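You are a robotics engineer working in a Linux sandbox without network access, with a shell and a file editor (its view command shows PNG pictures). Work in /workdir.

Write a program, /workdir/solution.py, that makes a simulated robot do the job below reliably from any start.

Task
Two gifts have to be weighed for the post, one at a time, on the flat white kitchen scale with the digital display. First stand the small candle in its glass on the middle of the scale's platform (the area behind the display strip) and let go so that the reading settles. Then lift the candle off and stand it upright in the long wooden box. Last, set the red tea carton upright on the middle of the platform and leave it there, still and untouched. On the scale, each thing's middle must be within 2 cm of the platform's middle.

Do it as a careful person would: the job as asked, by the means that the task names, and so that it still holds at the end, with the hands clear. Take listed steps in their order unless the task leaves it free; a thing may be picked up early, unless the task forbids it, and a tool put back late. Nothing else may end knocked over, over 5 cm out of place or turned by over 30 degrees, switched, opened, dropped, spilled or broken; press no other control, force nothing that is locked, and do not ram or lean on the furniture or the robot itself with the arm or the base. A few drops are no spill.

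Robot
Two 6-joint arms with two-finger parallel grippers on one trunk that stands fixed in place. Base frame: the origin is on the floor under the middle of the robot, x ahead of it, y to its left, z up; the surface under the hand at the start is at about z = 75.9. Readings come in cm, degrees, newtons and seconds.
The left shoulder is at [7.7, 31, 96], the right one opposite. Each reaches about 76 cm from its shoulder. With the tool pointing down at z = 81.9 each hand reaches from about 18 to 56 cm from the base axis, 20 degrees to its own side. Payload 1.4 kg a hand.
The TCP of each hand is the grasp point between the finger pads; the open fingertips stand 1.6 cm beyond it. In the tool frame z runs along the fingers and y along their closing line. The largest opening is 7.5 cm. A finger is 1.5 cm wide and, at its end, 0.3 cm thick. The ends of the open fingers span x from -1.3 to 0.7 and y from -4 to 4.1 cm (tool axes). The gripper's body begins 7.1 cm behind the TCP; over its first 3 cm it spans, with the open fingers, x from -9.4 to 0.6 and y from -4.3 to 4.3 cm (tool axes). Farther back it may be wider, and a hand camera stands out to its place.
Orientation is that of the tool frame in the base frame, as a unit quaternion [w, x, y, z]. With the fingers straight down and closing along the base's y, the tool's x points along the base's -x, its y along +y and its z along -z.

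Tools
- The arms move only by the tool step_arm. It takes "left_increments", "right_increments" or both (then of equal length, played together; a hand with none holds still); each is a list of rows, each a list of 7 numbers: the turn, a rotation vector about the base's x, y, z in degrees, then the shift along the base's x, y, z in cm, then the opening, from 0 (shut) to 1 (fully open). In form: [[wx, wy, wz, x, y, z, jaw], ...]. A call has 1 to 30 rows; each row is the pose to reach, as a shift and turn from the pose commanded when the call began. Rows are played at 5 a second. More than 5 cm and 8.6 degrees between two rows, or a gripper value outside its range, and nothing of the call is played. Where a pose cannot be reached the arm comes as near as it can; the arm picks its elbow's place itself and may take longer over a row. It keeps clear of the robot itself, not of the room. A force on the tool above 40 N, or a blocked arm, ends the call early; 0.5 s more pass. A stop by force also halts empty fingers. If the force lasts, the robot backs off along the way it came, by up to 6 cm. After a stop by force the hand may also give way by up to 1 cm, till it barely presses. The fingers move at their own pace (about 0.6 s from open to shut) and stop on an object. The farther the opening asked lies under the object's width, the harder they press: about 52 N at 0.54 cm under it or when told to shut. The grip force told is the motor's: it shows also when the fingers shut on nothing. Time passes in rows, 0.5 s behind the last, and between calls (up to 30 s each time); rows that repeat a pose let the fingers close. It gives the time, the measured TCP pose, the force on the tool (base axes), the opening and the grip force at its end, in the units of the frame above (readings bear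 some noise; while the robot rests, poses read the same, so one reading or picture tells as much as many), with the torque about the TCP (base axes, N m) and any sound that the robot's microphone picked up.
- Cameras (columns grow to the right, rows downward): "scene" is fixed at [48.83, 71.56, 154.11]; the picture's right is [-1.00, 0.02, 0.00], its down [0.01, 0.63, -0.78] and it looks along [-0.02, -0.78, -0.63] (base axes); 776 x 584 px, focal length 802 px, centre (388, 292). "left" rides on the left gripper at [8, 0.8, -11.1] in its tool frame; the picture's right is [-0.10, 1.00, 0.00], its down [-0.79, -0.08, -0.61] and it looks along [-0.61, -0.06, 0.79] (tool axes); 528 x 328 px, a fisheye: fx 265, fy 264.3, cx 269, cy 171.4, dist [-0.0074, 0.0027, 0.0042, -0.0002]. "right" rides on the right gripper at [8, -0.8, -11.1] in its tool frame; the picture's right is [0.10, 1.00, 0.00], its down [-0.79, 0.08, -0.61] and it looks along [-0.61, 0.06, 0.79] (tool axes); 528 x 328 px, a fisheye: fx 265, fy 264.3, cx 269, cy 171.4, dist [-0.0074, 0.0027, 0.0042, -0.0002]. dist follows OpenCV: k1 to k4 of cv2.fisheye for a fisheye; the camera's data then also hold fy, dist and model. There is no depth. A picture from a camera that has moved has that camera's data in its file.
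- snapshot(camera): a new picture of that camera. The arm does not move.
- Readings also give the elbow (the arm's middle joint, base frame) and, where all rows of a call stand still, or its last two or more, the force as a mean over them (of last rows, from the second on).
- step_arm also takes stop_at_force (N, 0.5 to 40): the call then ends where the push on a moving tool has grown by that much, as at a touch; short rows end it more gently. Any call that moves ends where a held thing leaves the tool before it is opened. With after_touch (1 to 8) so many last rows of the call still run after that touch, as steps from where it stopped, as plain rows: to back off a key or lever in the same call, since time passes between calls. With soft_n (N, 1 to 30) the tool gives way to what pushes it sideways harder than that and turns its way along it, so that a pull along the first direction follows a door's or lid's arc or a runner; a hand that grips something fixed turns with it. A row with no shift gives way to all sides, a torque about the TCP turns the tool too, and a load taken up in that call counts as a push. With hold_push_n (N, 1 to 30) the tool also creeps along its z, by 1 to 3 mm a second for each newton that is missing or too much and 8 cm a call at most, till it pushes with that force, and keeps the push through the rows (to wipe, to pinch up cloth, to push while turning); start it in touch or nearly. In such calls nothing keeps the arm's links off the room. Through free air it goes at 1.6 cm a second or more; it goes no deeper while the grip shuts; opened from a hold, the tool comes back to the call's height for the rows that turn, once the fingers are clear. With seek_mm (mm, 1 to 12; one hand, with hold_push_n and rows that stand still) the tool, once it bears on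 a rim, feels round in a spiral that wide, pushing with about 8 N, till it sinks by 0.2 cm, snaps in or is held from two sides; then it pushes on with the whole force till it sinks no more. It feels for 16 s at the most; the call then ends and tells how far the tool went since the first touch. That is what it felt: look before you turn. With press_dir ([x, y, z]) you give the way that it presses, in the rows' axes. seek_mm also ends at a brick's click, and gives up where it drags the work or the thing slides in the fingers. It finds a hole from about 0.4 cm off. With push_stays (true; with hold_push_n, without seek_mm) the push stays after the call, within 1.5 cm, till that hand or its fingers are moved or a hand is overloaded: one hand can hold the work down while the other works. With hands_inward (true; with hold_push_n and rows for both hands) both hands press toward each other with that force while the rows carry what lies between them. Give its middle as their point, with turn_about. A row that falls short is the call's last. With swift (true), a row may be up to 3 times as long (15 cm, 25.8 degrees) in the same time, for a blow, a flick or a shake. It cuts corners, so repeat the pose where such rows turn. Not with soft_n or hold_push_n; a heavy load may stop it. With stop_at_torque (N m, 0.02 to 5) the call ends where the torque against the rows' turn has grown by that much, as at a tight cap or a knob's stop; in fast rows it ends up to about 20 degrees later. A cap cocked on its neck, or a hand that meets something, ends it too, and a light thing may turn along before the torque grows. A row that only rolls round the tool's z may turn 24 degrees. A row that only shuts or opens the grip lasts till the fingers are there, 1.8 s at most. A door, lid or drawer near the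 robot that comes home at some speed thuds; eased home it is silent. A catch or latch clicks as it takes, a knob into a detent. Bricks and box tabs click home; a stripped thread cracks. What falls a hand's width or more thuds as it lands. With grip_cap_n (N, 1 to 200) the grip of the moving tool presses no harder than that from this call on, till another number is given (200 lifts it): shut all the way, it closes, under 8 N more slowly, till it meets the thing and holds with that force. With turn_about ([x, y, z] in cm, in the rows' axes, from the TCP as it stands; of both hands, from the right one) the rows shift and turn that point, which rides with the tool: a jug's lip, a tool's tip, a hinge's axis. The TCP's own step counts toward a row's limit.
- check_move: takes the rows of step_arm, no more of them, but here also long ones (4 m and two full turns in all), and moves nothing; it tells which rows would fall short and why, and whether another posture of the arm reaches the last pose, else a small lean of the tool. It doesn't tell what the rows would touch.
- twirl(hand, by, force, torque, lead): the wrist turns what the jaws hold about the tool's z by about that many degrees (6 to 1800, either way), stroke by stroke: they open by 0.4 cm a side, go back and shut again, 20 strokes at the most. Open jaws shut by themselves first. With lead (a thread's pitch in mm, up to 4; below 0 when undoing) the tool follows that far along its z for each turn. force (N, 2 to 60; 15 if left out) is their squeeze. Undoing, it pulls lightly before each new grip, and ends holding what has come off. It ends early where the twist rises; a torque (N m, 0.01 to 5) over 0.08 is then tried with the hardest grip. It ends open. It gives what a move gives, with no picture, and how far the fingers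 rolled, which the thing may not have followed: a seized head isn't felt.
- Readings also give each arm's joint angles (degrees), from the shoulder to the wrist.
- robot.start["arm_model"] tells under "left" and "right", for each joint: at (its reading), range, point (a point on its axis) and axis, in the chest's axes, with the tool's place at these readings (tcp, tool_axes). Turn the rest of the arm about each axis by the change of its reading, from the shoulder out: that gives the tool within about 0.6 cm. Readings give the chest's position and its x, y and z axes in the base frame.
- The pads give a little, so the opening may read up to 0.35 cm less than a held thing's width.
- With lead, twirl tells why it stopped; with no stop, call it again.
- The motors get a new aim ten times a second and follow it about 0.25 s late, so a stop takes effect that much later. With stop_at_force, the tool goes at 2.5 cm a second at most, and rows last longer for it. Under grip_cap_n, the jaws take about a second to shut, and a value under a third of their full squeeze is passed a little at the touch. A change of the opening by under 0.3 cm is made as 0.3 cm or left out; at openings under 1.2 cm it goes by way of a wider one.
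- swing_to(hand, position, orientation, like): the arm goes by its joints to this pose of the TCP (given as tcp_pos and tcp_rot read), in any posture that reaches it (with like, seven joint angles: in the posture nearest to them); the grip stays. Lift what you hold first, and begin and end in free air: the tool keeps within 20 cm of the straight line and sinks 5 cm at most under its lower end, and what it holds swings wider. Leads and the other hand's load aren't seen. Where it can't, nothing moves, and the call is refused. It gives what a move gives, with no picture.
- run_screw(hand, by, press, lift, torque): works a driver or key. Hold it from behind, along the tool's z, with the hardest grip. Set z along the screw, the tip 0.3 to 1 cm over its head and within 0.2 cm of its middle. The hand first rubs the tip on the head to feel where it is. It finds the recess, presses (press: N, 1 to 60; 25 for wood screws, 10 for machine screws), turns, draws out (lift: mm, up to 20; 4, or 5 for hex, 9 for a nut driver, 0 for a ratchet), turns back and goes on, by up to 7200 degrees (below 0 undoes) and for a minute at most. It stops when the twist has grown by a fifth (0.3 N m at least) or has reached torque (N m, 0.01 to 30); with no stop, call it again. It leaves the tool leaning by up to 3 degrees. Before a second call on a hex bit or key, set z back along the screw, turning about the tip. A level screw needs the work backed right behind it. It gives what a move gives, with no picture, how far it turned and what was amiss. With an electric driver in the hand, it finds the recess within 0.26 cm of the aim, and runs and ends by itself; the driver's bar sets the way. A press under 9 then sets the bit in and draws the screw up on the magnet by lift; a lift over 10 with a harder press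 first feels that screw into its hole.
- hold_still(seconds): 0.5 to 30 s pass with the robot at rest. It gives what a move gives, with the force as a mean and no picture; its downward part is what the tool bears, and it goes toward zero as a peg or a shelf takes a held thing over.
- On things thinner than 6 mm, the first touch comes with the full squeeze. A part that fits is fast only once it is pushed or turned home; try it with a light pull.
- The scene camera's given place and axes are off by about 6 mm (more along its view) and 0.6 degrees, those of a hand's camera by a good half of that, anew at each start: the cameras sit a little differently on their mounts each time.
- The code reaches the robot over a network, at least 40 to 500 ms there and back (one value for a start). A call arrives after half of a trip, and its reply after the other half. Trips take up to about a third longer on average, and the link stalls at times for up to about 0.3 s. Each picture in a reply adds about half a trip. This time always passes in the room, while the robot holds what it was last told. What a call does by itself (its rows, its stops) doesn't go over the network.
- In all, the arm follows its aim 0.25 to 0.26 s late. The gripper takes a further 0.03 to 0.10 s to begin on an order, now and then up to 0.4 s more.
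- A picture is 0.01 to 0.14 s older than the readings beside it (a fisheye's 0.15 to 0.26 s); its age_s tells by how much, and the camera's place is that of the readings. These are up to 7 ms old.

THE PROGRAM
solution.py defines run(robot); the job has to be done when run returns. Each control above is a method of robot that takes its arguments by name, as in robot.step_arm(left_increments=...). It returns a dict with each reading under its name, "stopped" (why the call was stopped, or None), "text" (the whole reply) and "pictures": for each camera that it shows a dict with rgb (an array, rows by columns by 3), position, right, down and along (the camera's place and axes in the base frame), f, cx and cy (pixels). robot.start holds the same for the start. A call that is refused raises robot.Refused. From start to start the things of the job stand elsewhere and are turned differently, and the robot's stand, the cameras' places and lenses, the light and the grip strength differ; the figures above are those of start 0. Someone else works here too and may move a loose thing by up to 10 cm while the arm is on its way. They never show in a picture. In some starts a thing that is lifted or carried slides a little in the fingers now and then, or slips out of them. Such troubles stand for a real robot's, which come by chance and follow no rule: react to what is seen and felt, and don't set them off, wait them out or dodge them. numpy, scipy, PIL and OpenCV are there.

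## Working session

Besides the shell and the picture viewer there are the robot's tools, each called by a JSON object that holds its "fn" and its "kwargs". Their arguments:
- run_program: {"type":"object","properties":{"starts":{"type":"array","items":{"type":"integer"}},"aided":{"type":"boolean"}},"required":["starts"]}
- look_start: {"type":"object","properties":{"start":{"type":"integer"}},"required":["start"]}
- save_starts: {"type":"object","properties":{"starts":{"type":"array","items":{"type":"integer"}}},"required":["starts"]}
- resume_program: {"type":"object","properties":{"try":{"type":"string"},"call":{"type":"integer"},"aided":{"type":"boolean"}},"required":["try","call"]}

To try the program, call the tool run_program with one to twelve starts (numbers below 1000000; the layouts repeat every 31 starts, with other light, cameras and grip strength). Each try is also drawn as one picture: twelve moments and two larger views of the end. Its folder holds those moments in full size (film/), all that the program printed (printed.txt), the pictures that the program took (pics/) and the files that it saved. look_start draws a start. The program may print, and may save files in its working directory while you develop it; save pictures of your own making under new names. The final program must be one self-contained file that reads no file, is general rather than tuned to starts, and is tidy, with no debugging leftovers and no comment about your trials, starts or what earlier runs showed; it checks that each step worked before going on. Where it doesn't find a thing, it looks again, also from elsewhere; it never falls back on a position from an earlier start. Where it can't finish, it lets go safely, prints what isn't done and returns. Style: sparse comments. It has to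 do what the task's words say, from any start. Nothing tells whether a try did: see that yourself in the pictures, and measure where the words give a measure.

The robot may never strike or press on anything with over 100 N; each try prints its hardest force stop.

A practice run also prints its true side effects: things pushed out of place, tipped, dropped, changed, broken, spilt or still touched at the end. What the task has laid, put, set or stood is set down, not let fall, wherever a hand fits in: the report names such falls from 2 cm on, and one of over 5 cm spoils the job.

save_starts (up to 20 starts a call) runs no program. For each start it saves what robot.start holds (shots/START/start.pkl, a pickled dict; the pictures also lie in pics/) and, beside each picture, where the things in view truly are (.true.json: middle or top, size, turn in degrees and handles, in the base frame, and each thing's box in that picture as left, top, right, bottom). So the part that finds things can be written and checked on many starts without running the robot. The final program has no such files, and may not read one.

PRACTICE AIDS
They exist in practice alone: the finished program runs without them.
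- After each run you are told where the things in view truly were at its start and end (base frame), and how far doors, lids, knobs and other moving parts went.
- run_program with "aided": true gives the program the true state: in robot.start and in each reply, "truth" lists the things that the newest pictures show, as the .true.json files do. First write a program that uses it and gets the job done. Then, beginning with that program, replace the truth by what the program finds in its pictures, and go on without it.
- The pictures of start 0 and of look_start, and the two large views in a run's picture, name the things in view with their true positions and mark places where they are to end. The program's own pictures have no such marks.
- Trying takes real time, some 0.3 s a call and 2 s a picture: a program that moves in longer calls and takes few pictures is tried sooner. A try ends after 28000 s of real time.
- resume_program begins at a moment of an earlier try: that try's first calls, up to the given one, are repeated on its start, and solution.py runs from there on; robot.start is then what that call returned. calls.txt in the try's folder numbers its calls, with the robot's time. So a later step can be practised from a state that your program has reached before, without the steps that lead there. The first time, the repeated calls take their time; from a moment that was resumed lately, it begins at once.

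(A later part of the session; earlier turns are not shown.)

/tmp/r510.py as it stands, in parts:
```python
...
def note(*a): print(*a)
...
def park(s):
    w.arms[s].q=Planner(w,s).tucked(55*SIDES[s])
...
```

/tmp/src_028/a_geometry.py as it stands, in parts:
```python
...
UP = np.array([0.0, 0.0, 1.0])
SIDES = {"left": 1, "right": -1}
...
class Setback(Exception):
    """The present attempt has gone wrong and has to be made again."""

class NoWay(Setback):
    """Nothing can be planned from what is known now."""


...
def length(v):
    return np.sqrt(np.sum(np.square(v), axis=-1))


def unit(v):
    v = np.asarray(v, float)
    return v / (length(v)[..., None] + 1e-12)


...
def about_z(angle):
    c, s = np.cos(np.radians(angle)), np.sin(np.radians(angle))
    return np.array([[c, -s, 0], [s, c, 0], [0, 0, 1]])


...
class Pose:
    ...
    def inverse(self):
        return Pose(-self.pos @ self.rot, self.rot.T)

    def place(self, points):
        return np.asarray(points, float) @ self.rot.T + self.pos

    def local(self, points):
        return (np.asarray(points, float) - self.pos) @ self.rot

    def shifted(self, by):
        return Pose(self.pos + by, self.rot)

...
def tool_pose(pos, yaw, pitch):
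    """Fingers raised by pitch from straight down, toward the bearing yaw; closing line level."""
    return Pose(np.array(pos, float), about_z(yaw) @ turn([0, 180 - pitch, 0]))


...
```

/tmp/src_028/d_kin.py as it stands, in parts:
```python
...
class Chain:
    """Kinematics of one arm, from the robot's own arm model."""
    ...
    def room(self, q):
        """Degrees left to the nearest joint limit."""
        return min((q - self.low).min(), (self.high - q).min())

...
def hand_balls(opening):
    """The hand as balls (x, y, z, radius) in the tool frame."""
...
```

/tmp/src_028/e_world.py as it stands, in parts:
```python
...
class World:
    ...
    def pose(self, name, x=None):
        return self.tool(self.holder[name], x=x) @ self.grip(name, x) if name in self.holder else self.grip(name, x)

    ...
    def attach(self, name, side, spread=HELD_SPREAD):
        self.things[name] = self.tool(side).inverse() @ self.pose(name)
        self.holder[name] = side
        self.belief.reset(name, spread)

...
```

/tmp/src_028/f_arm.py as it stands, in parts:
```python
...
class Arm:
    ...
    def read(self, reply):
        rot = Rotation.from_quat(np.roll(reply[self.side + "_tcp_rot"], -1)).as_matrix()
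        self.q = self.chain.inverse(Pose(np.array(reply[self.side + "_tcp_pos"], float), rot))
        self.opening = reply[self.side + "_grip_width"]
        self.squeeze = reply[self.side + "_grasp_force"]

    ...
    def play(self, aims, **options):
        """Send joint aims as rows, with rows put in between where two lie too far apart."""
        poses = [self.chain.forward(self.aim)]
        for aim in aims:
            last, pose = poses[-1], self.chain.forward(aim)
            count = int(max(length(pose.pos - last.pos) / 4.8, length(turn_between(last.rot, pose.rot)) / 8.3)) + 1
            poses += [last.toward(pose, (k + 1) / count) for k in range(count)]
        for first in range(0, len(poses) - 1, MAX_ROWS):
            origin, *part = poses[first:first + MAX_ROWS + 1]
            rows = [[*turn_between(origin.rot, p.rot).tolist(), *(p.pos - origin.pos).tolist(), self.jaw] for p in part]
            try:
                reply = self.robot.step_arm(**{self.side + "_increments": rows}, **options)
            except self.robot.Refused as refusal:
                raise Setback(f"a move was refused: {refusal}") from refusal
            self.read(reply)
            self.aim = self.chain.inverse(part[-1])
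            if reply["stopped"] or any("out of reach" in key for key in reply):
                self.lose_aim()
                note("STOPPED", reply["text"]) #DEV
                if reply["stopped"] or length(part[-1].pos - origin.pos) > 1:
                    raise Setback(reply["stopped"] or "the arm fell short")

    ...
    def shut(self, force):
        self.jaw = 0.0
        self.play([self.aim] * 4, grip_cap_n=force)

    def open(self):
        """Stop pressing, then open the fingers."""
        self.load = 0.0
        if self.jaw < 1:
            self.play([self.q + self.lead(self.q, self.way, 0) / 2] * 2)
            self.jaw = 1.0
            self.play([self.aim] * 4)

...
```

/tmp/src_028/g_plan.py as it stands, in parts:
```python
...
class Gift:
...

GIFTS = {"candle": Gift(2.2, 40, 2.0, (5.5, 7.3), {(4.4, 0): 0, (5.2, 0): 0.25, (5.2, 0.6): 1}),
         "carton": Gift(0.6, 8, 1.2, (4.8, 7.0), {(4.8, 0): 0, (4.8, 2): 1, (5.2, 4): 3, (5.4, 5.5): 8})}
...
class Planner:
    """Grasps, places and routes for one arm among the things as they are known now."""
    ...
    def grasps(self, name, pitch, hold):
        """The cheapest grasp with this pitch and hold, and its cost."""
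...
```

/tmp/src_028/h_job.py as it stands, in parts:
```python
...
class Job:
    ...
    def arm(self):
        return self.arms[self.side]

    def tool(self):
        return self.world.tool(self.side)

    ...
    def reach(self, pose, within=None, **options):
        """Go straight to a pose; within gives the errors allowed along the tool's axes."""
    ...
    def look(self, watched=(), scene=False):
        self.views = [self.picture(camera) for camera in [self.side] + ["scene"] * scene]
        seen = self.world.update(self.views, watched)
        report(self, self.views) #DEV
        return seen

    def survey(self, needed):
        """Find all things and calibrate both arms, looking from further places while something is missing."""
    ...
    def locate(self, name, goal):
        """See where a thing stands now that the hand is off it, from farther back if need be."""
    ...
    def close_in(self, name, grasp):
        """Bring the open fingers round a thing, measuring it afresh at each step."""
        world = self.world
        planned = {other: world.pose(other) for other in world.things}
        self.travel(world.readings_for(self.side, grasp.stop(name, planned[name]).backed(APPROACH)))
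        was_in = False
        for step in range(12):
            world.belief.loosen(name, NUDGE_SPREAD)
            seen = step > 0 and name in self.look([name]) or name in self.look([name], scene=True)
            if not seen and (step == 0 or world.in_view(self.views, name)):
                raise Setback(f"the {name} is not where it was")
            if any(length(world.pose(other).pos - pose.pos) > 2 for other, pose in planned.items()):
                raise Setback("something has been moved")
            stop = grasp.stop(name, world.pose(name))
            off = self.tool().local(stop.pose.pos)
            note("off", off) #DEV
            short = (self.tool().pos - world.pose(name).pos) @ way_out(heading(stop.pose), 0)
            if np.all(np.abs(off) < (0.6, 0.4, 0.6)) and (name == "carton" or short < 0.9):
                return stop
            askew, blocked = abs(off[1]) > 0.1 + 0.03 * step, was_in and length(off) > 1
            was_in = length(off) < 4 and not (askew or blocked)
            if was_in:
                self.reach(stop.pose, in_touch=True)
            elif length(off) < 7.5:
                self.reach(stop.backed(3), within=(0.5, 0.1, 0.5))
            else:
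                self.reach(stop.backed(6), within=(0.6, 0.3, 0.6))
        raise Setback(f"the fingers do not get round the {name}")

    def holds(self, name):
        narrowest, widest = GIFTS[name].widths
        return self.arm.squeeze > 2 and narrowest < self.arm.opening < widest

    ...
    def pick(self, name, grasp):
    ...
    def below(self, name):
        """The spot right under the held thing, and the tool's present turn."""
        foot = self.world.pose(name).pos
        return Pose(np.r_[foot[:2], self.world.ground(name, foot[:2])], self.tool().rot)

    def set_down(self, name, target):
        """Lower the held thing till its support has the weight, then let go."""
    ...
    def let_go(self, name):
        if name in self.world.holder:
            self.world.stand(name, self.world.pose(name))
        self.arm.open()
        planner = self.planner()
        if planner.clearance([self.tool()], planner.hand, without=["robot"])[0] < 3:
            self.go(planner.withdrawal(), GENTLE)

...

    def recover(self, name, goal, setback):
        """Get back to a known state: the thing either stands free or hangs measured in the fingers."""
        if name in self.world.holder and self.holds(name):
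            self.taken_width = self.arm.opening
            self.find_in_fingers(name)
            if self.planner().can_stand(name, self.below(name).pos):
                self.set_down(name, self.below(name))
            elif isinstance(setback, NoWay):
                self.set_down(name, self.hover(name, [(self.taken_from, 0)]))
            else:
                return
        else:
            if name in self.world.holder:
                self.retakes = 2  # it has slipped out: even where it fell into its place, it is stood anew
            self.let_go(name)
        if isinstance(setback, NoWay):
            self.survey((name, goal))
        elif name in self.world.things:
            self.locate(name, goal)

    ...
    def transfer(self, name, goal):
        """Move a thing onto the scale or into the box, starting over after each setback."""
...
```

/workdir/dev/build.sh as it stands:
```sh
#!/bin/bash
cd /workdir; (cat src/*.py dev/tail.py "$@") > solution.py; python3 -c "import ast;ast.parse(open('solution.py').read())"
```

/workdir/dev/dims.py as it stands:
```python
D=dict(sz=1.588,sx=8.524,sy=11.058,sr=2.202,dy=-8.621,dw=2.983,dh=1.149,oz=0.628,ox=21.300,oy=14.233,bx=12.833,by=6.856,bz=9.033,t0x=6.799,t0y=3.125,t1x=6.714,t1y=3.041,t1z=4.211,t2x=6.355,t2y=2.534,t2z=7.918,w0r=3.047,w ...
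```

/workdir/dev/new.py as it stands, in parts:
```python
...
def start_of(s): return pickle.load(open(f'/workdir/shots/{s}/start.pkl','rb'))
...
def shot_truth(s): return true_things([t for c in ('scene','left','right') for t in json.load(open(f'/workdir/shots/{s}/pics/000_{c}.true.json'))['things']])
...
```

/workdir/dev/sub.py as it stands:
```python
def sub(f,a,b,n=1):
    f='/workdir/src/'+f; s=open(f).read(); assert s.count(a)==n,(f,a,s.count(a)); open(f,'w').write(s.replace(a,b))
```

```bash
cd /workdir; grep -v -E "^(right_|chest|left_|left joints|right joints)" runs/031_start0/dev.txt | sed -n '/ tray \[/,$p' | grep -v -E " view | true | follow | routes" | cut -c1-200
```

```text
[13 t28] tray [78.91 11.3  76.  ] 94.01785071195863
[13 t28] press at 2.145213043874928 [65.72 16.08 77.83] 50 [-0.77  0.63  0.  ]
[21 t73] pressed 8 tip [66.55 15.81 76.61] pitch 49.1 [-3.9, -0.1, 9.2]
[22 t75] STOPPED time_s: 74.7
stops so far: 1
stopped in row 3 (left hand): the arm was blocked (hand on something outside); the commanded pose is now the measured one
[22 t75] stop stopped in row 3 (left hand): the arm was blocked (hand on something outside); the commanded pose is now the measured one tip [67.23 16.5  77.31] pitch 50.7 [-1.6, 0.0, 1.6]
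[26 t78] tray [78.69 11.45 76.01] 94.43395188081892 candle [72.83  8.11 76.8 ]
[29 t84] STOPPED time_s: 84.5
stops so far: 2
stopped in row 6 (left hand): the arm was blocked (hand on something outside); the commanded pose is now the measured one
[29 t84] stop stopped in row 6 (left hand): the arm was blocked (hand on something outside); the commanded pose is now the measured one tip [67.1  15.87 77.15] pitch 50.8 [-2.9, 0.9, 2.1]
[33 t88] tray [78.67 11.44 76.01] 94.33747283543848 candle [72.77  8.1  76.8 ]
[36 t94] STOPPED time_s: 94.0
stops so far: 3
stopped in row 6 (left hand): the arm was blocked (hand on something outside); the commanded pose is now the measured one
[36 t94] stop stopped in row 6 (left hand): the arm was blocked (hand on something outside); the commanded pose is now the measured one tip [66.75 15.9  77.14] pitch 50.9 [-9.1, 2.5, 1.8]
[40 t97] tray [78.66 11.44 76.02] 94.30426117878785 candle [72.74  8.1  76.8 ]
```

```bash
cd /workdir; cat > /tmp/reach.py <<'E'
exec(open('/workdir/dev/new.py').read())
c=Chain(start_of(500),'left')
print(c.base,c.shoulder_out,c.upper_arm,c.forearm,np.degrees(c.forearm_kink),c.wrist_link,c.wrist,c.low,c.high)
H=hand_balls(7.5)
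for z in (81.2,82,82.6,83.2):
  for pitch in (60,65,70,75,80):
    out=[]
    for bend in (0.5,10,17.5):
        for r in np.arange(78,70,-.05):
            p=tool_pose([c.base[0]+r,c.base[1],z],0,pitch); q=c.inverse(p)
            if c.bend(q)>=bend: break
        out.append((round(r,2),round(p.place([0,0,1.6])[0]-c.base[0],2)))
    low=(p.place(H[:,:3])[:,2]-H[:,3]); k=low.argmin()
    print(z,pitch,out,'tip z %.1f'%p.place([0,0,1.6])[2],'lowest %.1f at r %.1f'%(low[k],p.place(H[k,:3])[0]-c.base[0]), 'room %.1f'%c.room(q))
for P in ((82.5,9),(81.5,9),(78.9,5.5),(76.6,4.3),(76.9,11.1)): print(P,length(np.array(P)-c.base[:2]))
E
python3 /tmp/reach.py; grep -h "jar candle\|candle true" runs/026_start349/dev.txt | tail -2
```

```text
[ 6.   30.   95.99] 1.9990475252120987 26.401734218496415 25.22435234447626 13.757721877909288 7.398400126070058 [ -4.4   -0.01 -16.63] [-148.  -88.    2.  -88.    2. -118.] [173. 118. 175.  88. 178. 118.]
81.2 60 [(np.float64(72.2), np.float64(73.59)), (np.float64(72.0), np.float64(73.39)), (np.float64(71.6), np.float64(72.99))] tip z 80.4 lowest 78.1 at r 57.0 room 29.6
81.2 65 [(np.float64(73.5), np.float64(74.95)), (np.float64(73.3), np.float64(74.75)), (np.float64(72.9), np.float64(74.35))] tip z 80.5 lowest 76.8 at r 58.5 room 29.8
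81.2 70 [(np.float64(74.6), np.float64(76.1)), (np.float64(74.4), np.float64(75.9)), (np.float64(74.0), np.float64(75.5))] tip z 80.7 lowest 75.6 at r 59.9 room 29.8
81.2 75 [(np.float64(75.5), np.float64(77.05)), (np.float64(75.3), np.float64(76.85)), (np.float64(74.9), np.float64(76.45))] tip z 80.8 lowest 74.4 at r 61.2 room 29.4
81.2 80 [(np.float64(76.1), np.float64(77.68)), (np.float64(75.9), np.float64(77.48)), (np.float64(75.5), np.float64(77.08))] tip z 80.9 lowest 73.2 at r 62.3 room 29.7
82 60 [(np.float64(72.2), np.float64(73.59)), (np.float64(72.0), np.float64(73.39)), (np.float64(71.6), np.float64(72.99))] tip z 81.2 lowest 78.9 at r 57.0 room 29.3
82 65 [(np.float64(73.5), np.float64(74.95)), (np.float64(73.3), np.float64(74.75)), (np.float64(72.9), np.float64(74.35))] tip z 81.3 lowest 77.6 at r 58.5 room 29.9
82 70 [(np.float64(74.65), np.float64(76.15)), (np.float64(74.45), np.float64(75.95)), (np.float64(74.05), np.float64(75.55))] tip z 81.5 lowest 76.4 at r 59.9 room 29.6
82 75 [(np.float64(75.55), np.float64(77.1)), (np.float64(75.35), np.float64(76.9)), (np.float64(74.95), np.float64(76.5))] tip z 81.6 lowest 75.2 at r 61.2 room 29.6
82 80 [(np.float64(76.2), np.float64(77.78)), (np.float64(76.0), np.float64(77.58)), (np.float64(75.6), np.float64(77.18))] tip z 81.7 lowest 74.0 at r 62.4 room 29.7
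82.6 60 [(np.float64(72.15), np.float64(73.54)), (np.float64(71.95), np.float64(73.34)), (np.float64(71.55), np.float64(72.94))] tip z 81.8 lowest 79.5 at r 56.9 room 29.6
82.6 65 [(np.float64(73.5), np.float64(74.95)), (np.float64(73.3), np.float64(74.75)), (np.float64(72.9), np.float64(74.35))] tip z 81.9 lowest 78.2 at r 58.5 room 29.8
82.6 70 [(np.float64(74.65), np.float64(76.15)), (np.float64(74.45), np.float64(75.95)), (np.float64(74.05), np.float64(75.55))] tip z 82.1 lowest 77.0 at r 59.9 room 29.8
82.6 75 [(np.float64(75.6), np.float64(77.15)), (np.float64(75.4), np.float64(76.95)), (np.float64(75.0), np.float64(76.55))] tip z 82.2 lowest 75.8 at r 61.3 room 29.4
82.6 80 [(np.float64(76.25), np.float64(77.83)), (np.float64(76.05), np.float64(77.63)), (np.float64(75.65), np.float64(77.23))] tip z 82.3 lowest 74.6 at r 62.4 room 29.8
83.2 60 [(np.float64(72.1), np.float64(73.49)), (np.float64(71.9), np.float64(73.29)), (np.float64(71.5), np.float64(72.89))] tip z 82.4 lowest 80.1 at r 56.9 room 29.9
83.2 65 [(np.float64(73.5), np.float64(74.95)), (np.float64(73.3), np.float64(74.75)), (np.float64(72.9), np.float64(74.35))] tip z 82.5 lowest 78.8 at r 58.5 room 29.6
83.2 70 [(np.float64(74.65), np.float64(76.15)), (np.float64(74.5), np.float64(76.0)), (np.float64(74.05), np.float64(75.55))] tip z 82.7 lowest 77.6 at r 59.9 room 29.9
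83.2 75 [(np.float64(75.6), np.float64(77.15)), (np.float64(75.4), np.float64(76.95)), (np.float64(75.0), np.float64(76.55))] tip z 82.8 lowest 76.4 at r 61.3 room 29.9
83.2 80 [(np.float64(76.3), np.float64(77.88)), (np.float64(76.1), np.float64(77.68)), (np.float64(75.7), np.float64(77.28))] tip z 82.9 lowest 75.2 at r 62.5 room 29.9
(82.5, 9) 79.33000693306411
(81.5, 9) 78.36612788698955
(78.9, 5.5) 76.90682674509462
(76.6, 4.3) 75.13221679146702
(76.9, 11.1) 73.3758815960667
[30 t94]     candle true [82.3  8.7 80.1] tilt 0 err [ 0.26 -0.07 -0.  ] yaw 0.0 
[41 t145]     candle true [82.3  8.7 80.1] tilt 0 err [ 0.16 -0.05 -0.  ] yaw 0.0 
```

```bash
cd /workdir; cat > /tmp/mv.py <<'E'
exec(open('/workdir/dev/new.py').read())
import collections
C=collections.defaultdict(list); seen=set()
for d in sorted(os.listdir('shots'),key=int):
    s=int(d)
    if s%31 in seen: continue
    seen.add(s%31)
    try: T=shot_truth(s)
    except Exception as e: print(s,e); continue
    C[tuple(np.round(T['candle'],0))].append(s%31)
for k,v in sorted(C.items()): print(k,'dist L %.1f R %.1f'%(length(np.array(k[:2])-[6,30]),length(np.array(k[:2])-[6,-30])),v)
E
python3 /tmp/mv.py; grep -h "MOVED" runs/0[012]*/dev.txt | awk '{print $4}' | sort | uniq -c; for f in runs/0[0-3]*/dev.txt; do grep -H "MOVED candle" $f | head -1; done | cut -c1-130
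```

```text
(np.float64(70.0), np.float64(11.0), np.float64(-135.0)) dist L 66.8 R 76.0 [3, 7, 28]
(np.float64(71.0), np.float64(-17.0), np.float64(135.0)) dist L 80.2 R 66.3 [1, 5, 9, 10, 12, 14, 16, 17, 18, 21, 24, 25, 27, 29]
(np.float64(73.0), np.float64(8.0), np.float64(-135.0)) dist L 70.5 R 77.0 [0, 2, 6, 11, 13, 15, 19, 20, 22, 23, 30]
(np.float64(73.0), np.float64(15.0), np.float64(-135.0)) dist L 68.7 R 80.7 [26]
(np.float64(77.0), np.float64(11.0), np.float64(-135.0)) dist L 73.5 R 82.0 [4, 8]
     27 box
     55 candle
     74 carton
      1 name,
      5 napkins
      1 shaker
runs/008_start3/dev.txt:[56 t149] MOVED candle [-0.34 48.43 -4.92  0.  ] [ 0.52 50.86 -4.09  0.  ]
runs/009_start19/dev.txt:[29 t90] MOVED candle [-0.2  66.28  4.97  0.  ] [ 0.43 67.18  7.32  0.  ]
runs/010_start22/dev.txt:[32 t94] MOVED candle [ 0.42 74.27  7.53  0.  ] [ 0.72 73.64  7.88  0.  ]
runs/010_start26/dev.txt:[79 t194] MOVED candle [ 0.   31.56 15.36  0.  ] [ 0.16 33.44 23.73  0.  ]
runs/010_start7/dev.txt:[96 t278] MOVED candle [-0.21 26.83 24.01  0.  ] [ 0.15 33.98 20.64  0.  ]
runs/011_start17/dev.txt:[66 t182] MOVED candle [ 0.06 68.85 28.06  0.  ] [ 0.4  67.94 28.43  0.  ]
runs/011_start22/dev.txt:[16 t67] MOVED candle [-0.23 73.44  7.18  0.  ] [ 0.55 74.66  4.55  0.  ]
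runs/011_start28/dev.txt:[31 t91] MOVED candle [-0.28 68.37  3.22  0.  ] [ 0.59 67.92  7.99  0.  ]
runs/011_start59/dev.txt:[21 t76] MOVED candle [-0.31 70.4  11.47  0.  ] [ 0.54 74.05  7.97  0.  ]
runs/011_start7/dev.txt:[18 t73] MOVED candle [-0.18 71.21 10.4   0.  ] [ 0.35 72.11  6.03  0.  ]
runs/013_start0/dev.txt:[18 t68] MOVED candle [-0.14 73.44  7.6   0.  ] [ 0.37 71.19  5.65  0.  ]
runs/013_start10/dev.txt:[33 t93] MOVED candle [-0.1  60.59 -2.02  0.  ] [ 0.42 59.44 -2.37  0.  ]
runs/013_start12/dev.txt:[76 t174] MOVED candle [-0.17 57.75  4.04  0.  ] [ 0.48 56.    4.66  0.  ]
runs/013_start13/dev.txt:[32 t88] MOVED candle [ 0.14 71.92  6.43  0.  ] [ 0.29 71.45  6.3   0.  ]
runs/013_start2/dev.txt:[128 t303] MOVED candle [ 0.21 44.08 -1.64  0.  ] [ 0.29 44.02 -1.54  0.  ]
runs/013_start20/dev.txt:[32 t98] MOVED candle [ 0.35 70.18  2.3   0.  ] [ 0.43 69.83  2.33  0.  ]
runs/013_start22/dev.txt:[50 t127] MOVED candle [ 0.05 65.92 -6.64  0.  ] [ 0.31 65.01 -5.96  0.  ]
runs/013_start4/dev.txt:[33 t89] MOVED candle [ 0.13 73.67  4.15  0.  ] [ 0.49 73.    5.24  0.  ]
runs/013_start6/dev.txt:[16 t64] MOVED candle [-0.26 72.25  7.62  0.  ] [ 0.7  72.7   1.84  0.  ]
runs/013_start9/dev.txt:[32 t92] MOVED candle [  0.28  68.08 -14.69   0.  ] [  0.53  67.45 -14.64   0.  ]
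runs/014_start1/dev.txt:[76 t178] MOVED candle [ 0.29 55.69 20.4   0.  ] [ 0.37 55.72 20.17  0.  ]
runs/014_start17/dev.txt:[86 t197] MOVED candle [ 0.4  58.55  7.43  0.  ] [ 0.54 58.2   7.46  0.  ]
runs/014_start22/dev.txt:[90 t202] MOVED candle [-0.18 32.78  3.3   0.  ] [ 0.4  31.23  2.53  0.  ]
runs/014_start26/dev.txt:[33 t94] MOVED candle [-0.04 69.05 13.48  0.  ] [ 0.41 68.06 13.31  0.  ]
runs/014_start28/dev.txt:[47 t140] MOVED candle [ 0.15 52.07 -1.23  0.  ] [ 0.36 51.48 -0.76  0.  ]
runs/014_start4/dev.txt:[32 t88] MOVED candle [-0.21 59.51 -2.8   0.  ] [ 0.47 58.36 -2.33  0.  ]
runs/014_start9/dev.txt:[32 t90] MOVED candle [  0.33  67.78 -14.21   0.  ] [  0.52  67.39 -14.28   0.  ]
runs/015_start1/dev.txt:[61 t143] MOVED candle [-0.3  57.89  2.84  0.  ] [ 0.45 58.02  0.77  0.  ]
runs/015_start16/dev.txt:[32 t86] MOVED candle [ 0.04 64.92 -7.32  0.  ] [ 0.28 64.39 -7.99  0.  ]
runs/015_start19/dev.txt:[101 t240] MOVED candle [-0.2  65.59 -7.04  0.  ] [ 0.28 70.46 -5.37  0.  ]
runs/015_start4/dev.txt:[16 t64] MOVED candle [-0.24 75.81 10.93  0.  ] [ 0.86 75.19  5.    0.  ]
runs/016_start1/dev.txt:[57 t153] MOVED candle [ 0.42 57.2   2.82  0.  ] [ 0.55 56.85  2.99  0.  ]
runs/016_start24/dev.txt:[79 t203] MOVED candle [-0.04 65.45 30.18  0.  ] [ 0.27 64.78 26.85  0.  ]
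runs/016_start30/dev.txt:[79 t182] MOVED candle [-0.07 30.01 11.75  0.  ] [ 0.4  29.18 11.98  0.  ]
runs/017_start109/dev.txt:[32 t91] MOVED candle [-0.22 66.26 -7.03  0.  ] [  0.76  67.65 -11.88   0.  ]
runs/017_start111/dev.txt:[65 t159] MOVED candle [ 0.13 70.05 30.29  0.  ] [ 0.26 70.4  30.26  0.  ]
runs/018_start105/dev.txt:[92 t256] MOVED candle [-0.27 60.91 10.59  0.  ] [ 0.56 57.76  6.29  0.  ]
runs/018_start121/dev.txt:[38 t180] MOVED candle [ 0.02 71.21 12.36  0.  ] [ 0.37 71.8  12.91  0.  ]
runs/026_start349/dev.txt:[16 t64] MOVED candle [-0.07 77.1  10.84  0.  ] [ 0.46 82.31  8.89  0.  ]
runs/026_start408/dev.txt:[62 t152] MOVED candle [ 0.31 57.52  2.96  0.  ] [ 0.5  57.05  3.1   0.  ]
runs/030_start4/dev.txt:[28 t91] MOVED candle [-0.04 75.74 11.44  0.  ] [ 0.31 76.04  4.15  0.  ]
```

```bash
cd /workdir; python3 - <<'E'
exec(open('dev/sub.py').read())
sub('h_job.py','''            if np.all(np.abs(off) < (0.6, 0.4, 0.6)) and (name == "carton" or short < 0.9):''','''            if np.all(np.abs(off) < (0.6, 0.4, 0.6)) and (name == "carton" or short < max(grasp.hold[1], 0.6) + 0.3):''')
E
cat > /tmp/tip1.py <<'E'

def _do(self):
    w = self.world
    self.survey(("candle", "scale"))
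    side = "left" if w.pose("candle").pos[1] > 0 else "right"
    for short in (2.5, 3.2, 3.7, 4.1, 4.4):
        try:
            cost, grasp = Planner(w, side).grasps("candle", 70, (6.0, short))
            note("TRY", short, cost, grasp)
            self.side = side
            stop = self.close_in("candle", grasp)
            note("  delta", w.pose("candle").local(self.tool().place([0, 0, 1.6])))
            self.arm.shut(40)
            note("  SHUT", self.arm.opening, self.arm.squeeze)
            self.arm.read(self.robot.hold_still(seconds=2))
            note("  WAITED", self.arm.opening, self.arm.squeeze)
            self.taken_from, self.taken_width = w.pose("candle").pos, self.arm.opening
            self.look(scene=True)
            if self.arm.opening < 3: raise Setback("lost")
            w.attach("candle", side)
            self.reach(self.tool().shifted(1.5 * UP + stop.away), load=2.2)
            self.arm.read(self.robot.hold_still(seconds=4))
            note("  LIFTED", self.arm.opening, self.arm.squeeze)
            self.look(scene=True)
            self.taken_width = self.arm.opening
            GIFTS["candle"] = Gift(2.2, 40, 2.0, (3, 7.3), {})
            self.set_down("candle", self.below("candle"))
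            self.locate("candle", "scale")
        except Setback as e:
            note("FAILED", e)
            self.let_go("candle"); self.locate("candle", "scale")
    self.left_to_do = []
Job.do = _do
E
dev/build.sh /tmp/tip1.py; echo ok
```

```text
ok
```

{"fn": "run_program", "kwargs": {"starts": [0,3], "aided": true}}

```text
start 0: the program ran to its end; ended at 198 s after 108 calls; force stops 0; side effects: jar candle was dragged, not carried; picture: runs/032_start0/film.png
truly, at the start (base frame, cm): jar candle middle [73.3, 7.6, 80.1], turned -135.0 degrees; kitchen scale pan top [54.3, -6.5, 77.8], turned -45.0 degrees; peg box top [26.2, 8.8, 76.7], turned 95.0 degrees; tea box middle [66.5, -22.6, 79.9], turned -135.0 degrees; kitchen scale tare button middle [50.8, -17.7, 77.9], slid to -0.0 (shut 0.0, open 0.2); peg box middle [26.2, 8.8, 80.5], turned 95.0 degrees; kitchen scale middle [53.0, -7.8, 76.9], turned -45.0 degrees
truly, at the end (base frame, cm): jar candle middle [77.3, 6.9, 80.1], turned -143.0 degrees; kitchen scale pan top [54.3, -6.5, 77.8], turned -45.0 degrees; peg box top [26.2, 8.8, 76.7], turned 95.0 degrees; tea box middle [66.5, -22.6, 79.9], turned -135.0 degrees
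truly, parts that move: kitchen scale tare button slides from 0 (shut) to 2 (open) mm: -0 at the start, -0 to -0 on the way, -0 at the end; table lamp switch turns from 0 (shut) to 50 (open) degrees: 50 at the start, 50 to 50 on the way, 50 at the end
calls 109 cpu 56

start 3: the program ran to its end; ended at 179 s after 95 calls; force stops 0; side effects: jar candle was dragged, not carried; picture: runs/032_start3/film.png
truly, at the start (base frame, cm): jar candle middle [69.8, 11.1, 80.1], turned -135.0 degrees; kitchen scale pan top [50.8, -3.0, 77.8], turned -45.0 degrees; peg box top [25.0, 8.8, 76.7], turned -88.0 degrees; tea box middle [62.9, -19.1, 79.9], turned -135.0 degrees; kitchen scale tare button middle [47.3, -14.2, 77.9], slid to -0.0 (shut 0.0, open 0.2); kitchen scale middle [49.5, -4.2, 76.9], turned -45.0 degrees; peg box middle [25.0, 8.8, 80.5], turned -88.0 degrees
truly, at the end (base frame, cm): jar candle middle [71.9, 7.9, 80.1], turned -149.0 degrees; kitchen scale pan top [50.8, -3.0, 77.8], turned -45.0 degrees; peg box top [25.0, 8.8, 76.7], turned -88.0 degrees; tea box middle [62.9, -19.1, 79.9], turned -135.0 degrees
truly, parts that move: kitchen scale tare button slides from 0 (shut) to 2 (open) mm: -0 at the start, -0 to -0 on the way, -0 at the end; table lamp switch turns from 0 (shut) to 50 (open) degrees: 50 at the start, 50 to 50 on the way, 50 at the end
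calls 96 cpu 53
```

```bash
cd /workdir; for r in 0 3; do echo == $r; grep -E "TRY|delta|SHUT|WAITED|LIFTED|FAILED|candle true|STOPPED|stopped" runs/032_start$r/dev.txt | awk '/candle true/{c=$0; next} {if(c!="" && $0 !~ /WAITED/) print c; c=""; print}' | cut -c1-150; done
```

```text
== 0
[13 t28]     candle true [73.3  7.6 80.1] tilt 0 err [-0.26  0.4   0.  ] yaw 0.0 
[13 t28] TRY 2.5 2.5199128991283475 Grasp(side='left', yaw=np.float64(-3.171289080260042), pitch=70, hold=(6.0, 2.5), slope=20)
[22 t71]     candle true [73.3  7.6 80.1] tilt 0 err [-0.48  0.64 -0.  ] yaw 0.0 
[22 t71]   delta [-0.97  0.02  5.63]
[23 t74]   SHUT 6.2 35.7
[24 t76]   WAITED 6.2 36.1
[26 t76]     candle true [73.6  7.6 80.1] tilt 0 err [-0.7   0.63 -0.  ] yaw 0.0 
[27 t80] STOPPED time_s: 79.8
stopped in row 6 (left hand): the held thing left the tool; the commanded pose is now the measured one
[27 t80] FAILED stopped in row 6 (left hand): the held thing left the tool; the commanded pose is now the measured one
[32 t86]     candle true [73.9  7.8 80.1] tilt 0 err [-0.53  0.49  0.  ] yaw 0.0 
[32 t86] TRY 3.2 3.319152972086722 Grasp(side='left', yaw=np.float64(-2.862684853057388), pitch=70, hold=(6.0, 3.2), slope=20)
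[41 t98]     candle true [73.9  7.8 80.1] tilt 0 err [-0.58  0.6   0.  ] yaw 0.0 
[41 t98]   delta [-1.77 -0.03  5.5 ]
[42 t101]   SHUT 5.42 35.1
[43 t103]   WAITED 5.42 34.6
[45 t103]     candle true [74.3  7.5 80.1] tilt 0 err [-0.97  0.86 -0.  ] yaw 0.0 
[46 t106] STOPPED time_s: 106.4
stopped in row 4 (left hand): the held thing left the tool; the commanded pose is now the measured one
[46 t106] FAILED stopped in row 4 (left hand): the held thing left the tool; the commanded pose is now the measured one
[51 t112]     candle true [74.5  7.7 80.1] tilt 0 err [-0.61  0.57  0.  ] yaw 0.0 
[51 t112] TRY 3.7 3.518468172760013 Grasp(side='left', yaw=np.float64(-2.7463942853288543), pitch=70, hold=(6.0, 3.7), slope=20)
[60 t124]     candle true [74.5  7.7 80.1] tilt 0 err [-0.56  0.59 -0.  ] yaw 0.0 
[60 t124]   delta [-2.26  0.09  5.47]
[61 t127]   SHUT 5.26 35.4
[62 t129]   WAITED 5.26 35.4
[64 t129]     candle true [74.7  7.6 80.1] tilt 0 err [-0.72  0.65  0.  ] yaw 0.0 
[65 t132] STOPPED time_s: 132.1
stopped in row 4 (left hand): the held thing left the tool; the commanded pose is now the measured one
[65 t132] FAILED stopped in row 4 (left hand): the held thing left the tool; the commanded pose is now the measured one
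[70 t138]     candle true [74.9  7.8 80.1] tilt 0 err [-0.65  0.47  0.  ] yaw 0.0 
[70 t138] TRY 4.1 3.7312423437128857 Grasp(side='left', yaw=np.float64(-2.6616847852650984), pitch=70, hold=(6.0, 4.1), slope=20)
[79 t150]     candle true [74.9  7.8 80.1] tilt 0 err [-0.63  0.51 -0.  ] yaw 0.0 
[79 t150]   delta [-2.54  0.16  5.48]
[80 t154]   SHUT 0.0 26.4
[81 t157]   WAITED 0.0 26.3
[83 t157]     candle true [76.1  7.4 80.1] tilt 0 err [-1.85  0.92 -0.01] yaw 0.0 
[83 t157] FAILED lost
[88 t164]     candle true [76.1  7.4 80.1] tilt 0 err [-0.14  0.52 -0.  ] yaw 0.0 
[88 t164] TRY 4.4 5.429436650497081 Grasp(side='left', yaw=np.float64(4.980427046244454), pitch=70, hold=(6.0, 4.4), slope=40)
[98 t177]     candle true [76.1  7.4 80.1] tilt 0 err [-0.5   0.66 -0.  ] yaw 0.0 
[98 t177]   delta [-2.78 -0.25  5.63]
[99 t181]   SHUT 0.0 5.2
[100 t184]   WAITED 0.0 5.0
[102 t184]     candle true [77.3  6.9 80.1] tilt 0 err [-1.71  1.07  0.  ] yaw 0.0 
[102 t184] FAILED lost
== 3
[13 t28]     candle true [69.8 11.1 80.1] tilt 0 err [-0.14 -0.1   0.  ] yaw 0.0 
[13 t28] TRY 2.5 2.544607195277295 Grasp(side='left', yaw=np.float64(-1.6272999599200446), pitch=70, hold=(6.0, 2.5), slope=40)
[22 t71]     candle true [69.8 11.1 80.1] tilt 0 err [ 0.03 -0.25  0.  ] yaw 0.0 
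[22 t71]   delta [-0.87  0.06  5.89]
[23 t75]   SHUT 0.0 25.3
[24 t78]   WAITED 0.0 25.5
[26 t78]     candle true [72.6 10.8 80.1] tilt 0 err [-2.72  0.11  0.  ] yaw 0.0 
[26 t78] FAILED lost
[31 t85]     candle true [72.6 10.8 80.1] tilt 0 err [-0.03 -0.15  0.  ] yaw 0.0 
[31 t85] TRY 3.2 3.9177293744801864 Grasp(side='left', yaw=np.float64(-1.2156320852016052), pitch=70, hold=(6.0, 3.2), slope=20)
[40 t97]     candle true [72.6 10.8 80.1] tilt 0 err [ 0.07 -0.27  0.  ] yaw 0.0 
[40 t97]   delta [-1.71  0.02  5.52]
[41 t99] STOPPED time_s: 99.0
stopped in row 2 (left hand): the held thing left the tool; the commanded pose is now the measured one
[41 t99] FAILED stopped in row 2 (left hand): the held thing left the tool; the commanded pose is now the measured one
[46 t105]     candle true [74.5 10.6 80.1] tilt 0 err [ 0.17 -0.28  0.  ] yaw 0.0 
[46 t105] TRY 3.7 2.839368825511103 Grasp(side='left', yaw=np.float64(6.494556814393743), pitch=70, hold=(6.0, 3.7), slope=40)
[53 t112]     candle true [70.1  8.2 80.1] tilt 0 err [ 0.06 -0.24  0.01] yaw 0.0 
[53 t112] FAILED something has been moved
[56 t117]     candle true [70.1  8.2 80.1] tilt 0 err [ 0.01 -0.3   0.01] yaw 0.0 
[56 t117] TRY 4.1 2.122826915147224 Grasp(side='left', yaw=np.float64(-19.029557901721553), pitch=70, hold=(6.0, 4.1), slope=20)
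[67 t131]     candle true [70.1  8.2 80.1] tilt 0 err [ 0.09 -0.49 -0.  ] yaw 0.0 
[67 t131]   delta [-2.46  0.95  5.6 ]
[68 t136]   SHUT 0.0 29.0
[69 t138]   WAITED 0.0 29.2
[71 t138]     candle true [71.2  8.1 80.1] tilt 0 err [-0.81 -0.4  -0.  ] yaw 0.0 
[71 t138] FAILED lost
[76 t145]     candle true [71.2  8.1 80.1] tilt 0 err [ 0.05 -0.28  0.  ] yaw 0.0 
[76 t145] TRY 4.4 2.1357731860820173 Grasp(side='left', yaw=np.float64(-18.78331926313879), pitch=70, hold=(6.0, 4.4), slope=20)
[85 t157]     candle true [71.2  8.1 80.1] tilt 0 err [ 0.06 -0.46 -0.  ] yaw 0.0 
[85 t157]   delta [-2.83  0.97  5.32]
[86 t161]   SHUT 0.0 9.6
[87 t164]   WAITED 0.0 9.3
[89 t164]     candle true [71.9  7.9 80.1] tilt 0 err [-0.38 -0.27 -0.  ] yaw 0.0 
[89 t164] FAILED lost
```

```bash
cd /workdir; python3 - <<'E'
exec(open('dev/sub.py').read())
sub('a_geometry.py','''class NoWay(Setback):''','''class Slip(Setback):
    """The robot has felt the held thing leave its fingers."""


class NoWay(Setback):''')
sub('f_arm.py','''                if reply["stopped"] or length(part[-1].pos - origin.pos) > 1:
                    raise Setback(reply["stopped"] or "the arm fell short")''','''                if reply["stopped"]:
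                    raise (Slip if "left the tool" in reply["stopped"] else Setback)(reply["stopped"])
                if length(part[-1].pos - origin.pos) > 1:
                    raise Setback("the arm fell short")''')
sub('g_plan.py','''{(4.4, 0): 0, (5.2, 0): 0.25, (5.2, 0.6): 1})''','''{(4.4, 0): 0, (5.2, 0): 0.25, (5.2, 0.6): 1, (6.2, 1.4): 12})''')
sub('h_job.py','''    def recover(self, name, goal, setback):
        """Get back to a known state: the thing either stands free or hangs measured in the fingers."""
        if name in self.world.holder and self.holds(name):
''','''    def hangs(self, name, setback):
        """Whether a thing is still borne by the fingers; after a short fall they only close on its top again."""
        if name not in self.world.holder or not self.holds(name):
            return False
        return not isinstance(setback, Slip) or self.world.pose(name).pos[2] - self.below(name).pos[2] > 4.5

    def recover(self, name, goal, setback):
        """Get back to a known state: the thing either stands free or hangs measured in the fingers."""
        if self.hangs(name, setback):
''')
E
cat /tmp/env.py; grep -n "stopped" runs/026_start408/dev.txt | head -3; python3 - <<'E'
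import pickle
L=pickle.load(open('/workdir/runs/026_start408/log.pkl','rb'))
print([ (type(r['stopped']),r['stopped']) for k,r in L if r.get('stopped')])
E
```

```text
exec(open('/workdir/dev/new.py').read())
VERBOSE=False
s=int(sys.argv[1]); name=sys.argv[2]
st=start_of(s); T=shot_truth(s); w=fake_world(st); put_truth(w,T)
if name=='carton' and 'box' in w.things: w.stand('candle',upright(*w.pose('box').pos))
p0=w.pose(name); out=[f'{s} {name} {p0.pos} things {list(w.things)}  (rows: +x up; cols: +y left; * beyond 76 cm)']; t=time.time()
for dx in np.arange(10,-10.1,-2.5):
    row=''
    for dy in np.arange(10,-10.1,-2.5):
        if np.hypot(dx,dy)>10.7: row+='       '; continue
        w.stand(name,p0.shifted([dx,dy,0])); p=w.pose(name); P=Planner(w,'left')
        foot=p.place(KINDS[name].blocks[0].surface())[:,:2]
        g=w.ground(name,foot)
        if P.clearance([p.shifted(UP*1.2)],load_balls(name,upright(0,0,0)),[name])[0]<0 or np.ptp(g)>1: row+='     # '; continue
        res=[]; globals()['note']=lambda *a: res.append(a)
        gr=plan_move(w,name,[(w.pose('scale').place(PLATFORM_MIDDLE),0)]); d=min(length(p.pos+[0,0,3.5]-[7.7,y,96]) for y in (31,-31))
        row+=('%5.1f%s'%(res[-1][2][0],gr.side[0]) if gr else '  --%2.0f'%d)+('*' if d>76 else '~' if np.ptp(g) else ' ')
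    out.append(row)
print('\n'.join(out),'\n%.0f s'%(time.time()-t))
159:stopped in row 6 (left hand): the held thing left the tool; the commanded pose is now the measured one
160:[57 t145] AGAIN stopped in row 6 (left hand): the held thing left the tool; the commanded pose is now the measured one
[(<class 'str'>, 'stopped in row 6 (left hand): the held thing left the tool; the commanded pose is now the measured one')]
```

```bash
cd /workdir; (timeout 560 python3 /tmp/env.py 0 candle > /tmp/e0.txt 2>&1 &) ; timeout 560 python3 /tmp/env.py 4 candle > /tmp/e4.txt 2>&1; sleep 5; cat /tmp/e0.txt /tmp/e4.txt
```

```text
4 candle [76.9 11.1 76.8] things ['scale', 'box', 'carton', 'tray', 'lamp', 'shaker', 'second shaker', 'napkins', 'candle']  (rows: +x up; cols: +y left; * beyond 76 cm)
                          #      #      #                      
         --79*     #      #      #      #      #      #        
            #   --77*  --78*  --78*  --79*     #      #        
     #      #      #   --75  26.9l*  --77*  --78*     #      # 
     #      #      #      #  10.8l  11.0l  17.0l  24.4l*     # 
     #      #      #      #   4.3l   3.5l   4.5l   7.3l~ 17.2l~
            #      #   3.2l~  1.8l~  1.9l~  2.1l~  3.6l~       
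         0.6l~  0.7l~  1.0l~  1.0l~  1.0l~  1.5l~  2.1l~       
                       0.5l~  0.9l~  0.9l~                      
47 s
```

```bash
sleep 20; cat /tmp/e0.txt
```

```text
0 candle [73.3  7.6 76.8] things ['scale', 'box', 'carton', 'tray', 'lamp', 'shaker', 'second shaker', 'napkins', 'candle']  (rows: +x up; cols: +y left; * beyond 76 cm)
                          #      #      #                      
         --76*     #      #      #      #      #      #        
            #   --75   --75   --76*  --77*     #      #        
     #      #      #   --73  13.9l  10.8l  15.9l      #      # 
     #      #      #      #   5.7l   2.7l   3.6l  10.0l      # 
     #      #      #      #   2.9l   1.1l   1.3l   2.5l~  2.9r~
            #      #   1.9l~  0.9l~  0.5l~  0.7l~  1.2l~       
         0.2l~  0.3l~  0.3l~  0.3l~  0.3l~  0.6l~  0.7r~       
                       0.4l~  0.4l~  0.4l~                      
65 s
```

```bash
cd /workdir; python3 - <<'E'
exec(open('dev/sub.py').read())
sub('g_plan.py','(6.2, 1.4): 12','(6.2, 1.6): 12')
E
cat > /tmp/tip2.py <<'E'

def _do(self):
    w = self.world
    self.survey(("candle", "scale"))
    side = "left" if w.pose("candle").pos[1] > 0 else "right"
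    # carry it outward to a far spot with the fingertip hold, then do the first step as usual
    base = self.arms[side].chain.base
    p = w.pose("candle").pos
    cost, grasp = Planner(w, side).grasps("candle", 70, (6.2, 1.6))
    note("TRY", cost, grasp)
    try:
        self.pick("candle", grasp)
        note("  HELD", self.arm.opening, self.arm.squeeze)
        way = about_z(-10 * SIDES[side]) @ unit((p - base) * (1, 1, 0))
        far = p + way * min(75.3 - length((p - base)[:2]), 6)
        self.reach(self.tool().shifted(far - p - 1.0 * UP + (p - w.pose("candle").pos) * (1, 1, 0)))
        self.set_down("candle", self.below("candle"))
        self.locate("candle", "scale")
        self.park()
    except Setback as e:
        note("FAILED", e); self.recover("candle", "scale", e)
    note("FAR", length((w.pose("candle").pos - base)[:2]))
    self.transfer("candle", "scale")
    self.left_to_do = []
Job.do = _do
E
dev/build.sh /tmp/tip2.py; echo ok
```

```text
ok
```

{"fn": "run_program", "kwargs": {"starts": [3,4,0,8], "aided": true}}

```text
start 3: the program ran to its end; ended at 126 s after 55 calls; force stops 0; side effects: none; picture: runs/033_start3/film.png
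truly, at the start (base frame, cm): jar candle middle [69.8, 11.1, 80.1], turned -135.0 degrees; kitchen scale pan top [50.8, -3.0, 77.8], turned -45.0 degrees; peg box top [25.0, 8.8, 76.7], turned -88.0 degrees; tea box middle [62.9, -19.1, 79.9], turned -135.0 degrees; kitchen scale tare button middle [47.3, -14.2, 77.9], slid to -0.0 (shut 0.0, open 0.2); kitchen scale middle [49.5, -4.2, 76.9], turned -45.0 degrees; peg box middle [25.0, 8.8, 80.5], turned -88.0 degrees
truly, at the end (base frame, cm): jar candle middle [50.9, -3.2, 81.1], turned -166.0 degrees; kitchen scale pan top [50.8, -3.0, 77.8], turned -45.0 degrees; peg box top [25.0, 8.8, 76.7], turned -88.0 degrees; tea box middle [62.9, -19.1, 79.9], turned -135.0 degrees
truly, parts that move: kitchen scale tare button slides from 0 (shut) to 2 (open) mm: -0 at the start, -0 to -0 on the way, -0 at the end; table lamp switch turns from 0 (shut) to 50 (open) degrees: 50 at the start, 50 to 50 on the way, 50 at the end
calls 56 cpu 49

start 4: the program ran to its end; ended at 142 s after 65 calls; force stops 0; side effects: none; picture: runs/033_start4/film.png
truly, at the start (base frame, cm): jar candle middle [76.9, 11.1, 80.1], turned -135.0 degrees; kitchen scale pan top [57.8, -3.0, 77.8], turned -45.0 degrees; peg box top [31.2, 11.6, 76.7], turned -29.0 degrees; tea box middle [70.0, -19.1, 79.9], turned -135.0 degrees; peg box middle [31.2, 11.6, 80.5], turned -29.0 degrees; kitchen scale tare button middle [54.4, -14.2, 77.9], slid to -0.0 (shut 0.0, open 0.2); kitchen scale middle [56.6, -4.2, 76.9], turned -45.0 degrees; wad of napkins middle [76.2, 22.7, 83.6], turned -95.0 degrees; wad of napkins middle [77.9, 22.2, 84.0], turned -95.0 degrees; napkin holder middle [77.1,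 22.6, 81.8], turned -95.0 degrees
truly, at the end (base frame, cm): jar candle middle [58.1, -3.2, 81.1], turned 144.0 degrees; kitchen scale pan top [57.8, -3.0, 77.8], turned -45.0 degrees; tea box middle [70.0, -19.1, 79.9], turned -135.0 degrees
truly, parts that move: kitchen scale tare button slides from 0 (shut) to 2 (open) mm: -0 at the start, -0 to -0 on the way, -0 at the end; table lamp switch turns from 0 (shut) to 50 (open) degrees: 50 at the start, 50 to 50 on the way, 50 at the end
calls 66 cpu 47

start 0: the program ran to its end; ended at 120 s after 51 calls; force stops 0; side effects: none; picture: runs/033_start0/film.png
truly, at the start (base frame, cm): jar candle middle [73.3, 7.6, 80.1], turned -135.0 degrees; kitchen scale pan top [54.3, -6.5, 77.8], turned -45.0 degrees; peg box top [26.2, 8.8, 76.7], turned 95.0 degrees; tea box middle [66.5, -22.6, 79.9], turned -135.0 degrees; kitchen scale tare button middle [50.8, -17.7, 77.9], slid to -0.0 (shut 0.0, open 0.2); peg box middle [26.2, 8.8, 80.5], turned 95.0 degrees; kitchen scale middle [53.0, -7.8, 76.9], turned -45.0 degrees
truly, at the end (base frame, cm): jar candle middle [54.6, -6.6, 81.1], turned -165.0 degrees; kitchen scale pan top [54.3, -6.5, 77.8], turned -45.0 degrees; peg box top [26.2, 8.8, 76.7], turned 95.0 degrees; tea box middle [66.5, -22.6, 79.9], turned -135.0 degrees
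truly, parts that move: kitchen scale tare button slides from 0 (shut) to 2 (open) mm: -0 at the start, -0 to -0 on the way, -0 at the end; table lamp switch turns from 0 (shut) to 50 (open) degrees: 50 at the start, 50 to 50 on the way, 50 at the end
calls 52 cpu 46

start 8: the program ran to its end; ended at 121 s after 49 calls; force stops 0; side effects: none; picture: runs/033_start8/film.png
truly, at the start (base frame, cm): jar candle middle [76.9, 11.1, 80.1], turned -135.0 degrees; kitchen scale pan top [57.8, -3.0, 77.8], turned -45.0 degrees; peg box top [29.8, 12.4, 76.7], turned 112.0 degrees; tea box middle [70.0, -19.1, 79.9], turned -135.0 degrees; kitchen scale tare button middle [54.4, -14.2, 77.9], slid to -0.0 (shut 0.0, open 0.2); kitchen scale middle [56.6, -4.2, 76.9], turned -45.0 degrees; peg box middle [29.8, 12.4, 80.5], turned 112.0 degrees
truly, at the end (base frame, cm): jar candle middle [57.9, -3.1, 81.1], turned -155.0 degrees; kitchen scale pan top [57.8, -3.0, 77.8], turned -45.0 degrees; peg box top [29.8, 12.4, 76.7], turned 112.0 degrees; tea box middle [70.0, -19.1, 79.9], turned -135.0 degrees
truly, parts that move: kitchen scale tare button slides from 0 (shut) to 2 (open) mm: -0 at the start, -0 to -0 on the way, -0 at the end; table lamp switch turns from 0 (shut) to 50 (open) degrees: 50 at the start, 50 to 50 on the way, 50 at the end
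calls 50 cpu 45
```

```bash
cd /workdir; for r in 3 4 0 8; do echo == $r; grep -E "TRY|HELD|FAR|FAILED|AGAIN|plan candle|candle true" runs/033_start$r/dev.txt | awk '/candle true/{c=$0; next} {if(c!="") print c; c=""; print}' | sed 's/np.float64//g' | cut -c1-170; done
```

```text
== 3
[13 t28]     candle true [69.8 11.1 80.1] tilt 0 err [-0.19 -0.19  0.  ] yaw 0.0 
[13 t28] TRY 2.661137338566618 Grasp(side='left', yaw=(-1.7195564535665895), pitch=70, hold=(6.2, 1.6), slope=20)
[18 t67]     candle true [68.8  5.6 80.1] tilt 0 err [ 0.02 -0.25 -0.01] yaw 0.0 
[18 t67] FAILED something has been moved
[21 t71]     candle true [68.8  5.6 80.1] tilt 0 err [-0.1  -0.28 -0.  ] yaw 0.0 
[21 t71] FAR 67.37134504935776
[21 t71] plan candle ((0.6827702442648553), Grasp(side='left', yaw=(-21.49756048873678), pitch=55, hold=(4.4, 0), slope=35))
== 4
[13 t28]     candle true [76.9 11.1 80.1] tilt 0 err [-0.62  0.01 -0.  ] yaw 0.0 
[13 t28] TRY 2.56977893447725 Grasp(side='left', yaw=(-0.04426034181901706), pitch=70, hold=(6.2, 1.6), slope=40)
[25 t76]     candle true [76.9 11.1 80.1] tilt 0 err [-0.9   0.07 -0.01] yaw 0.0 
[27 t80] FAILED the candle does not sit in the fingers
[37 t92]     candle true [77.1 11.3 80.1] tilt 0 err [-0.74  0.03 -0.  ] yaw 0.0 
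[37 t92] FAR 72.80058308432253
[37 t92] plan candle ((10.995060222229371), Grasp(side='left', yaw=(0.1419475342951788), pitch=65, hold=(5.2, 0.6), slope=25))
== 0
[13 t28]     candle true [73.3  7.6 80.1] tilt 0 err [-0.24  0.4   0.  ] yaw 0.0 
[13 t28] TRY 3.536692419585549 Grasp(side='left', yaw=(-3.161488729020178), pitch=70, hold=(6.2, 1.6), slope=20)
[18 t67]     candle true [73.2  1.9 80.1] tilt 0 err [-0.82  0.8   0.  ] yaw 0.0 
[18 t67] FAILED something has been moved
[21 t71]     candle true [73.2  1.9 80.1] tilt 0 err [-0.49  0.54  0.  ] yaw 0.0 
[21 t71] FAR 72.17072109015929
[21 t71] plan candle ((2.963036249793228), Grasp(side='left', yaw=(-22.44787838150625), pitch=65, hold=(5.2, 0), slope=25))
== 8
[13 t29]     candle true [76.9 11.1 80.1] tilt 0 err [-0.13 -0.02 -0.  ] yaw 0.0 
[13 t29] TRY 3.0042061919287977 Grasp(side='left', yaw=(0.03678086514885415), pitch=70, hold=(6.2, 1.6), slope=40)
[18 t68]     candle true [76.6  5.6 80.1] tilt 0 err [ 0.3  -0.13  0.  ] yaw 0.0 
[18 t68] FAILED something has been moved
[21 t72]     candle true [76.6  5.6 80.1] tilt 0 err [ 0.16 -0.16  0.  ] yaw 0.0 
[21 t72] FAR 74.90125305421799
[21 t72] plan candle ((16.150353373164826), Grasp(side='left', yaw=(-26.63584279505016), pitch=70, hold=(6.2, 1.6), slope=20))
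```

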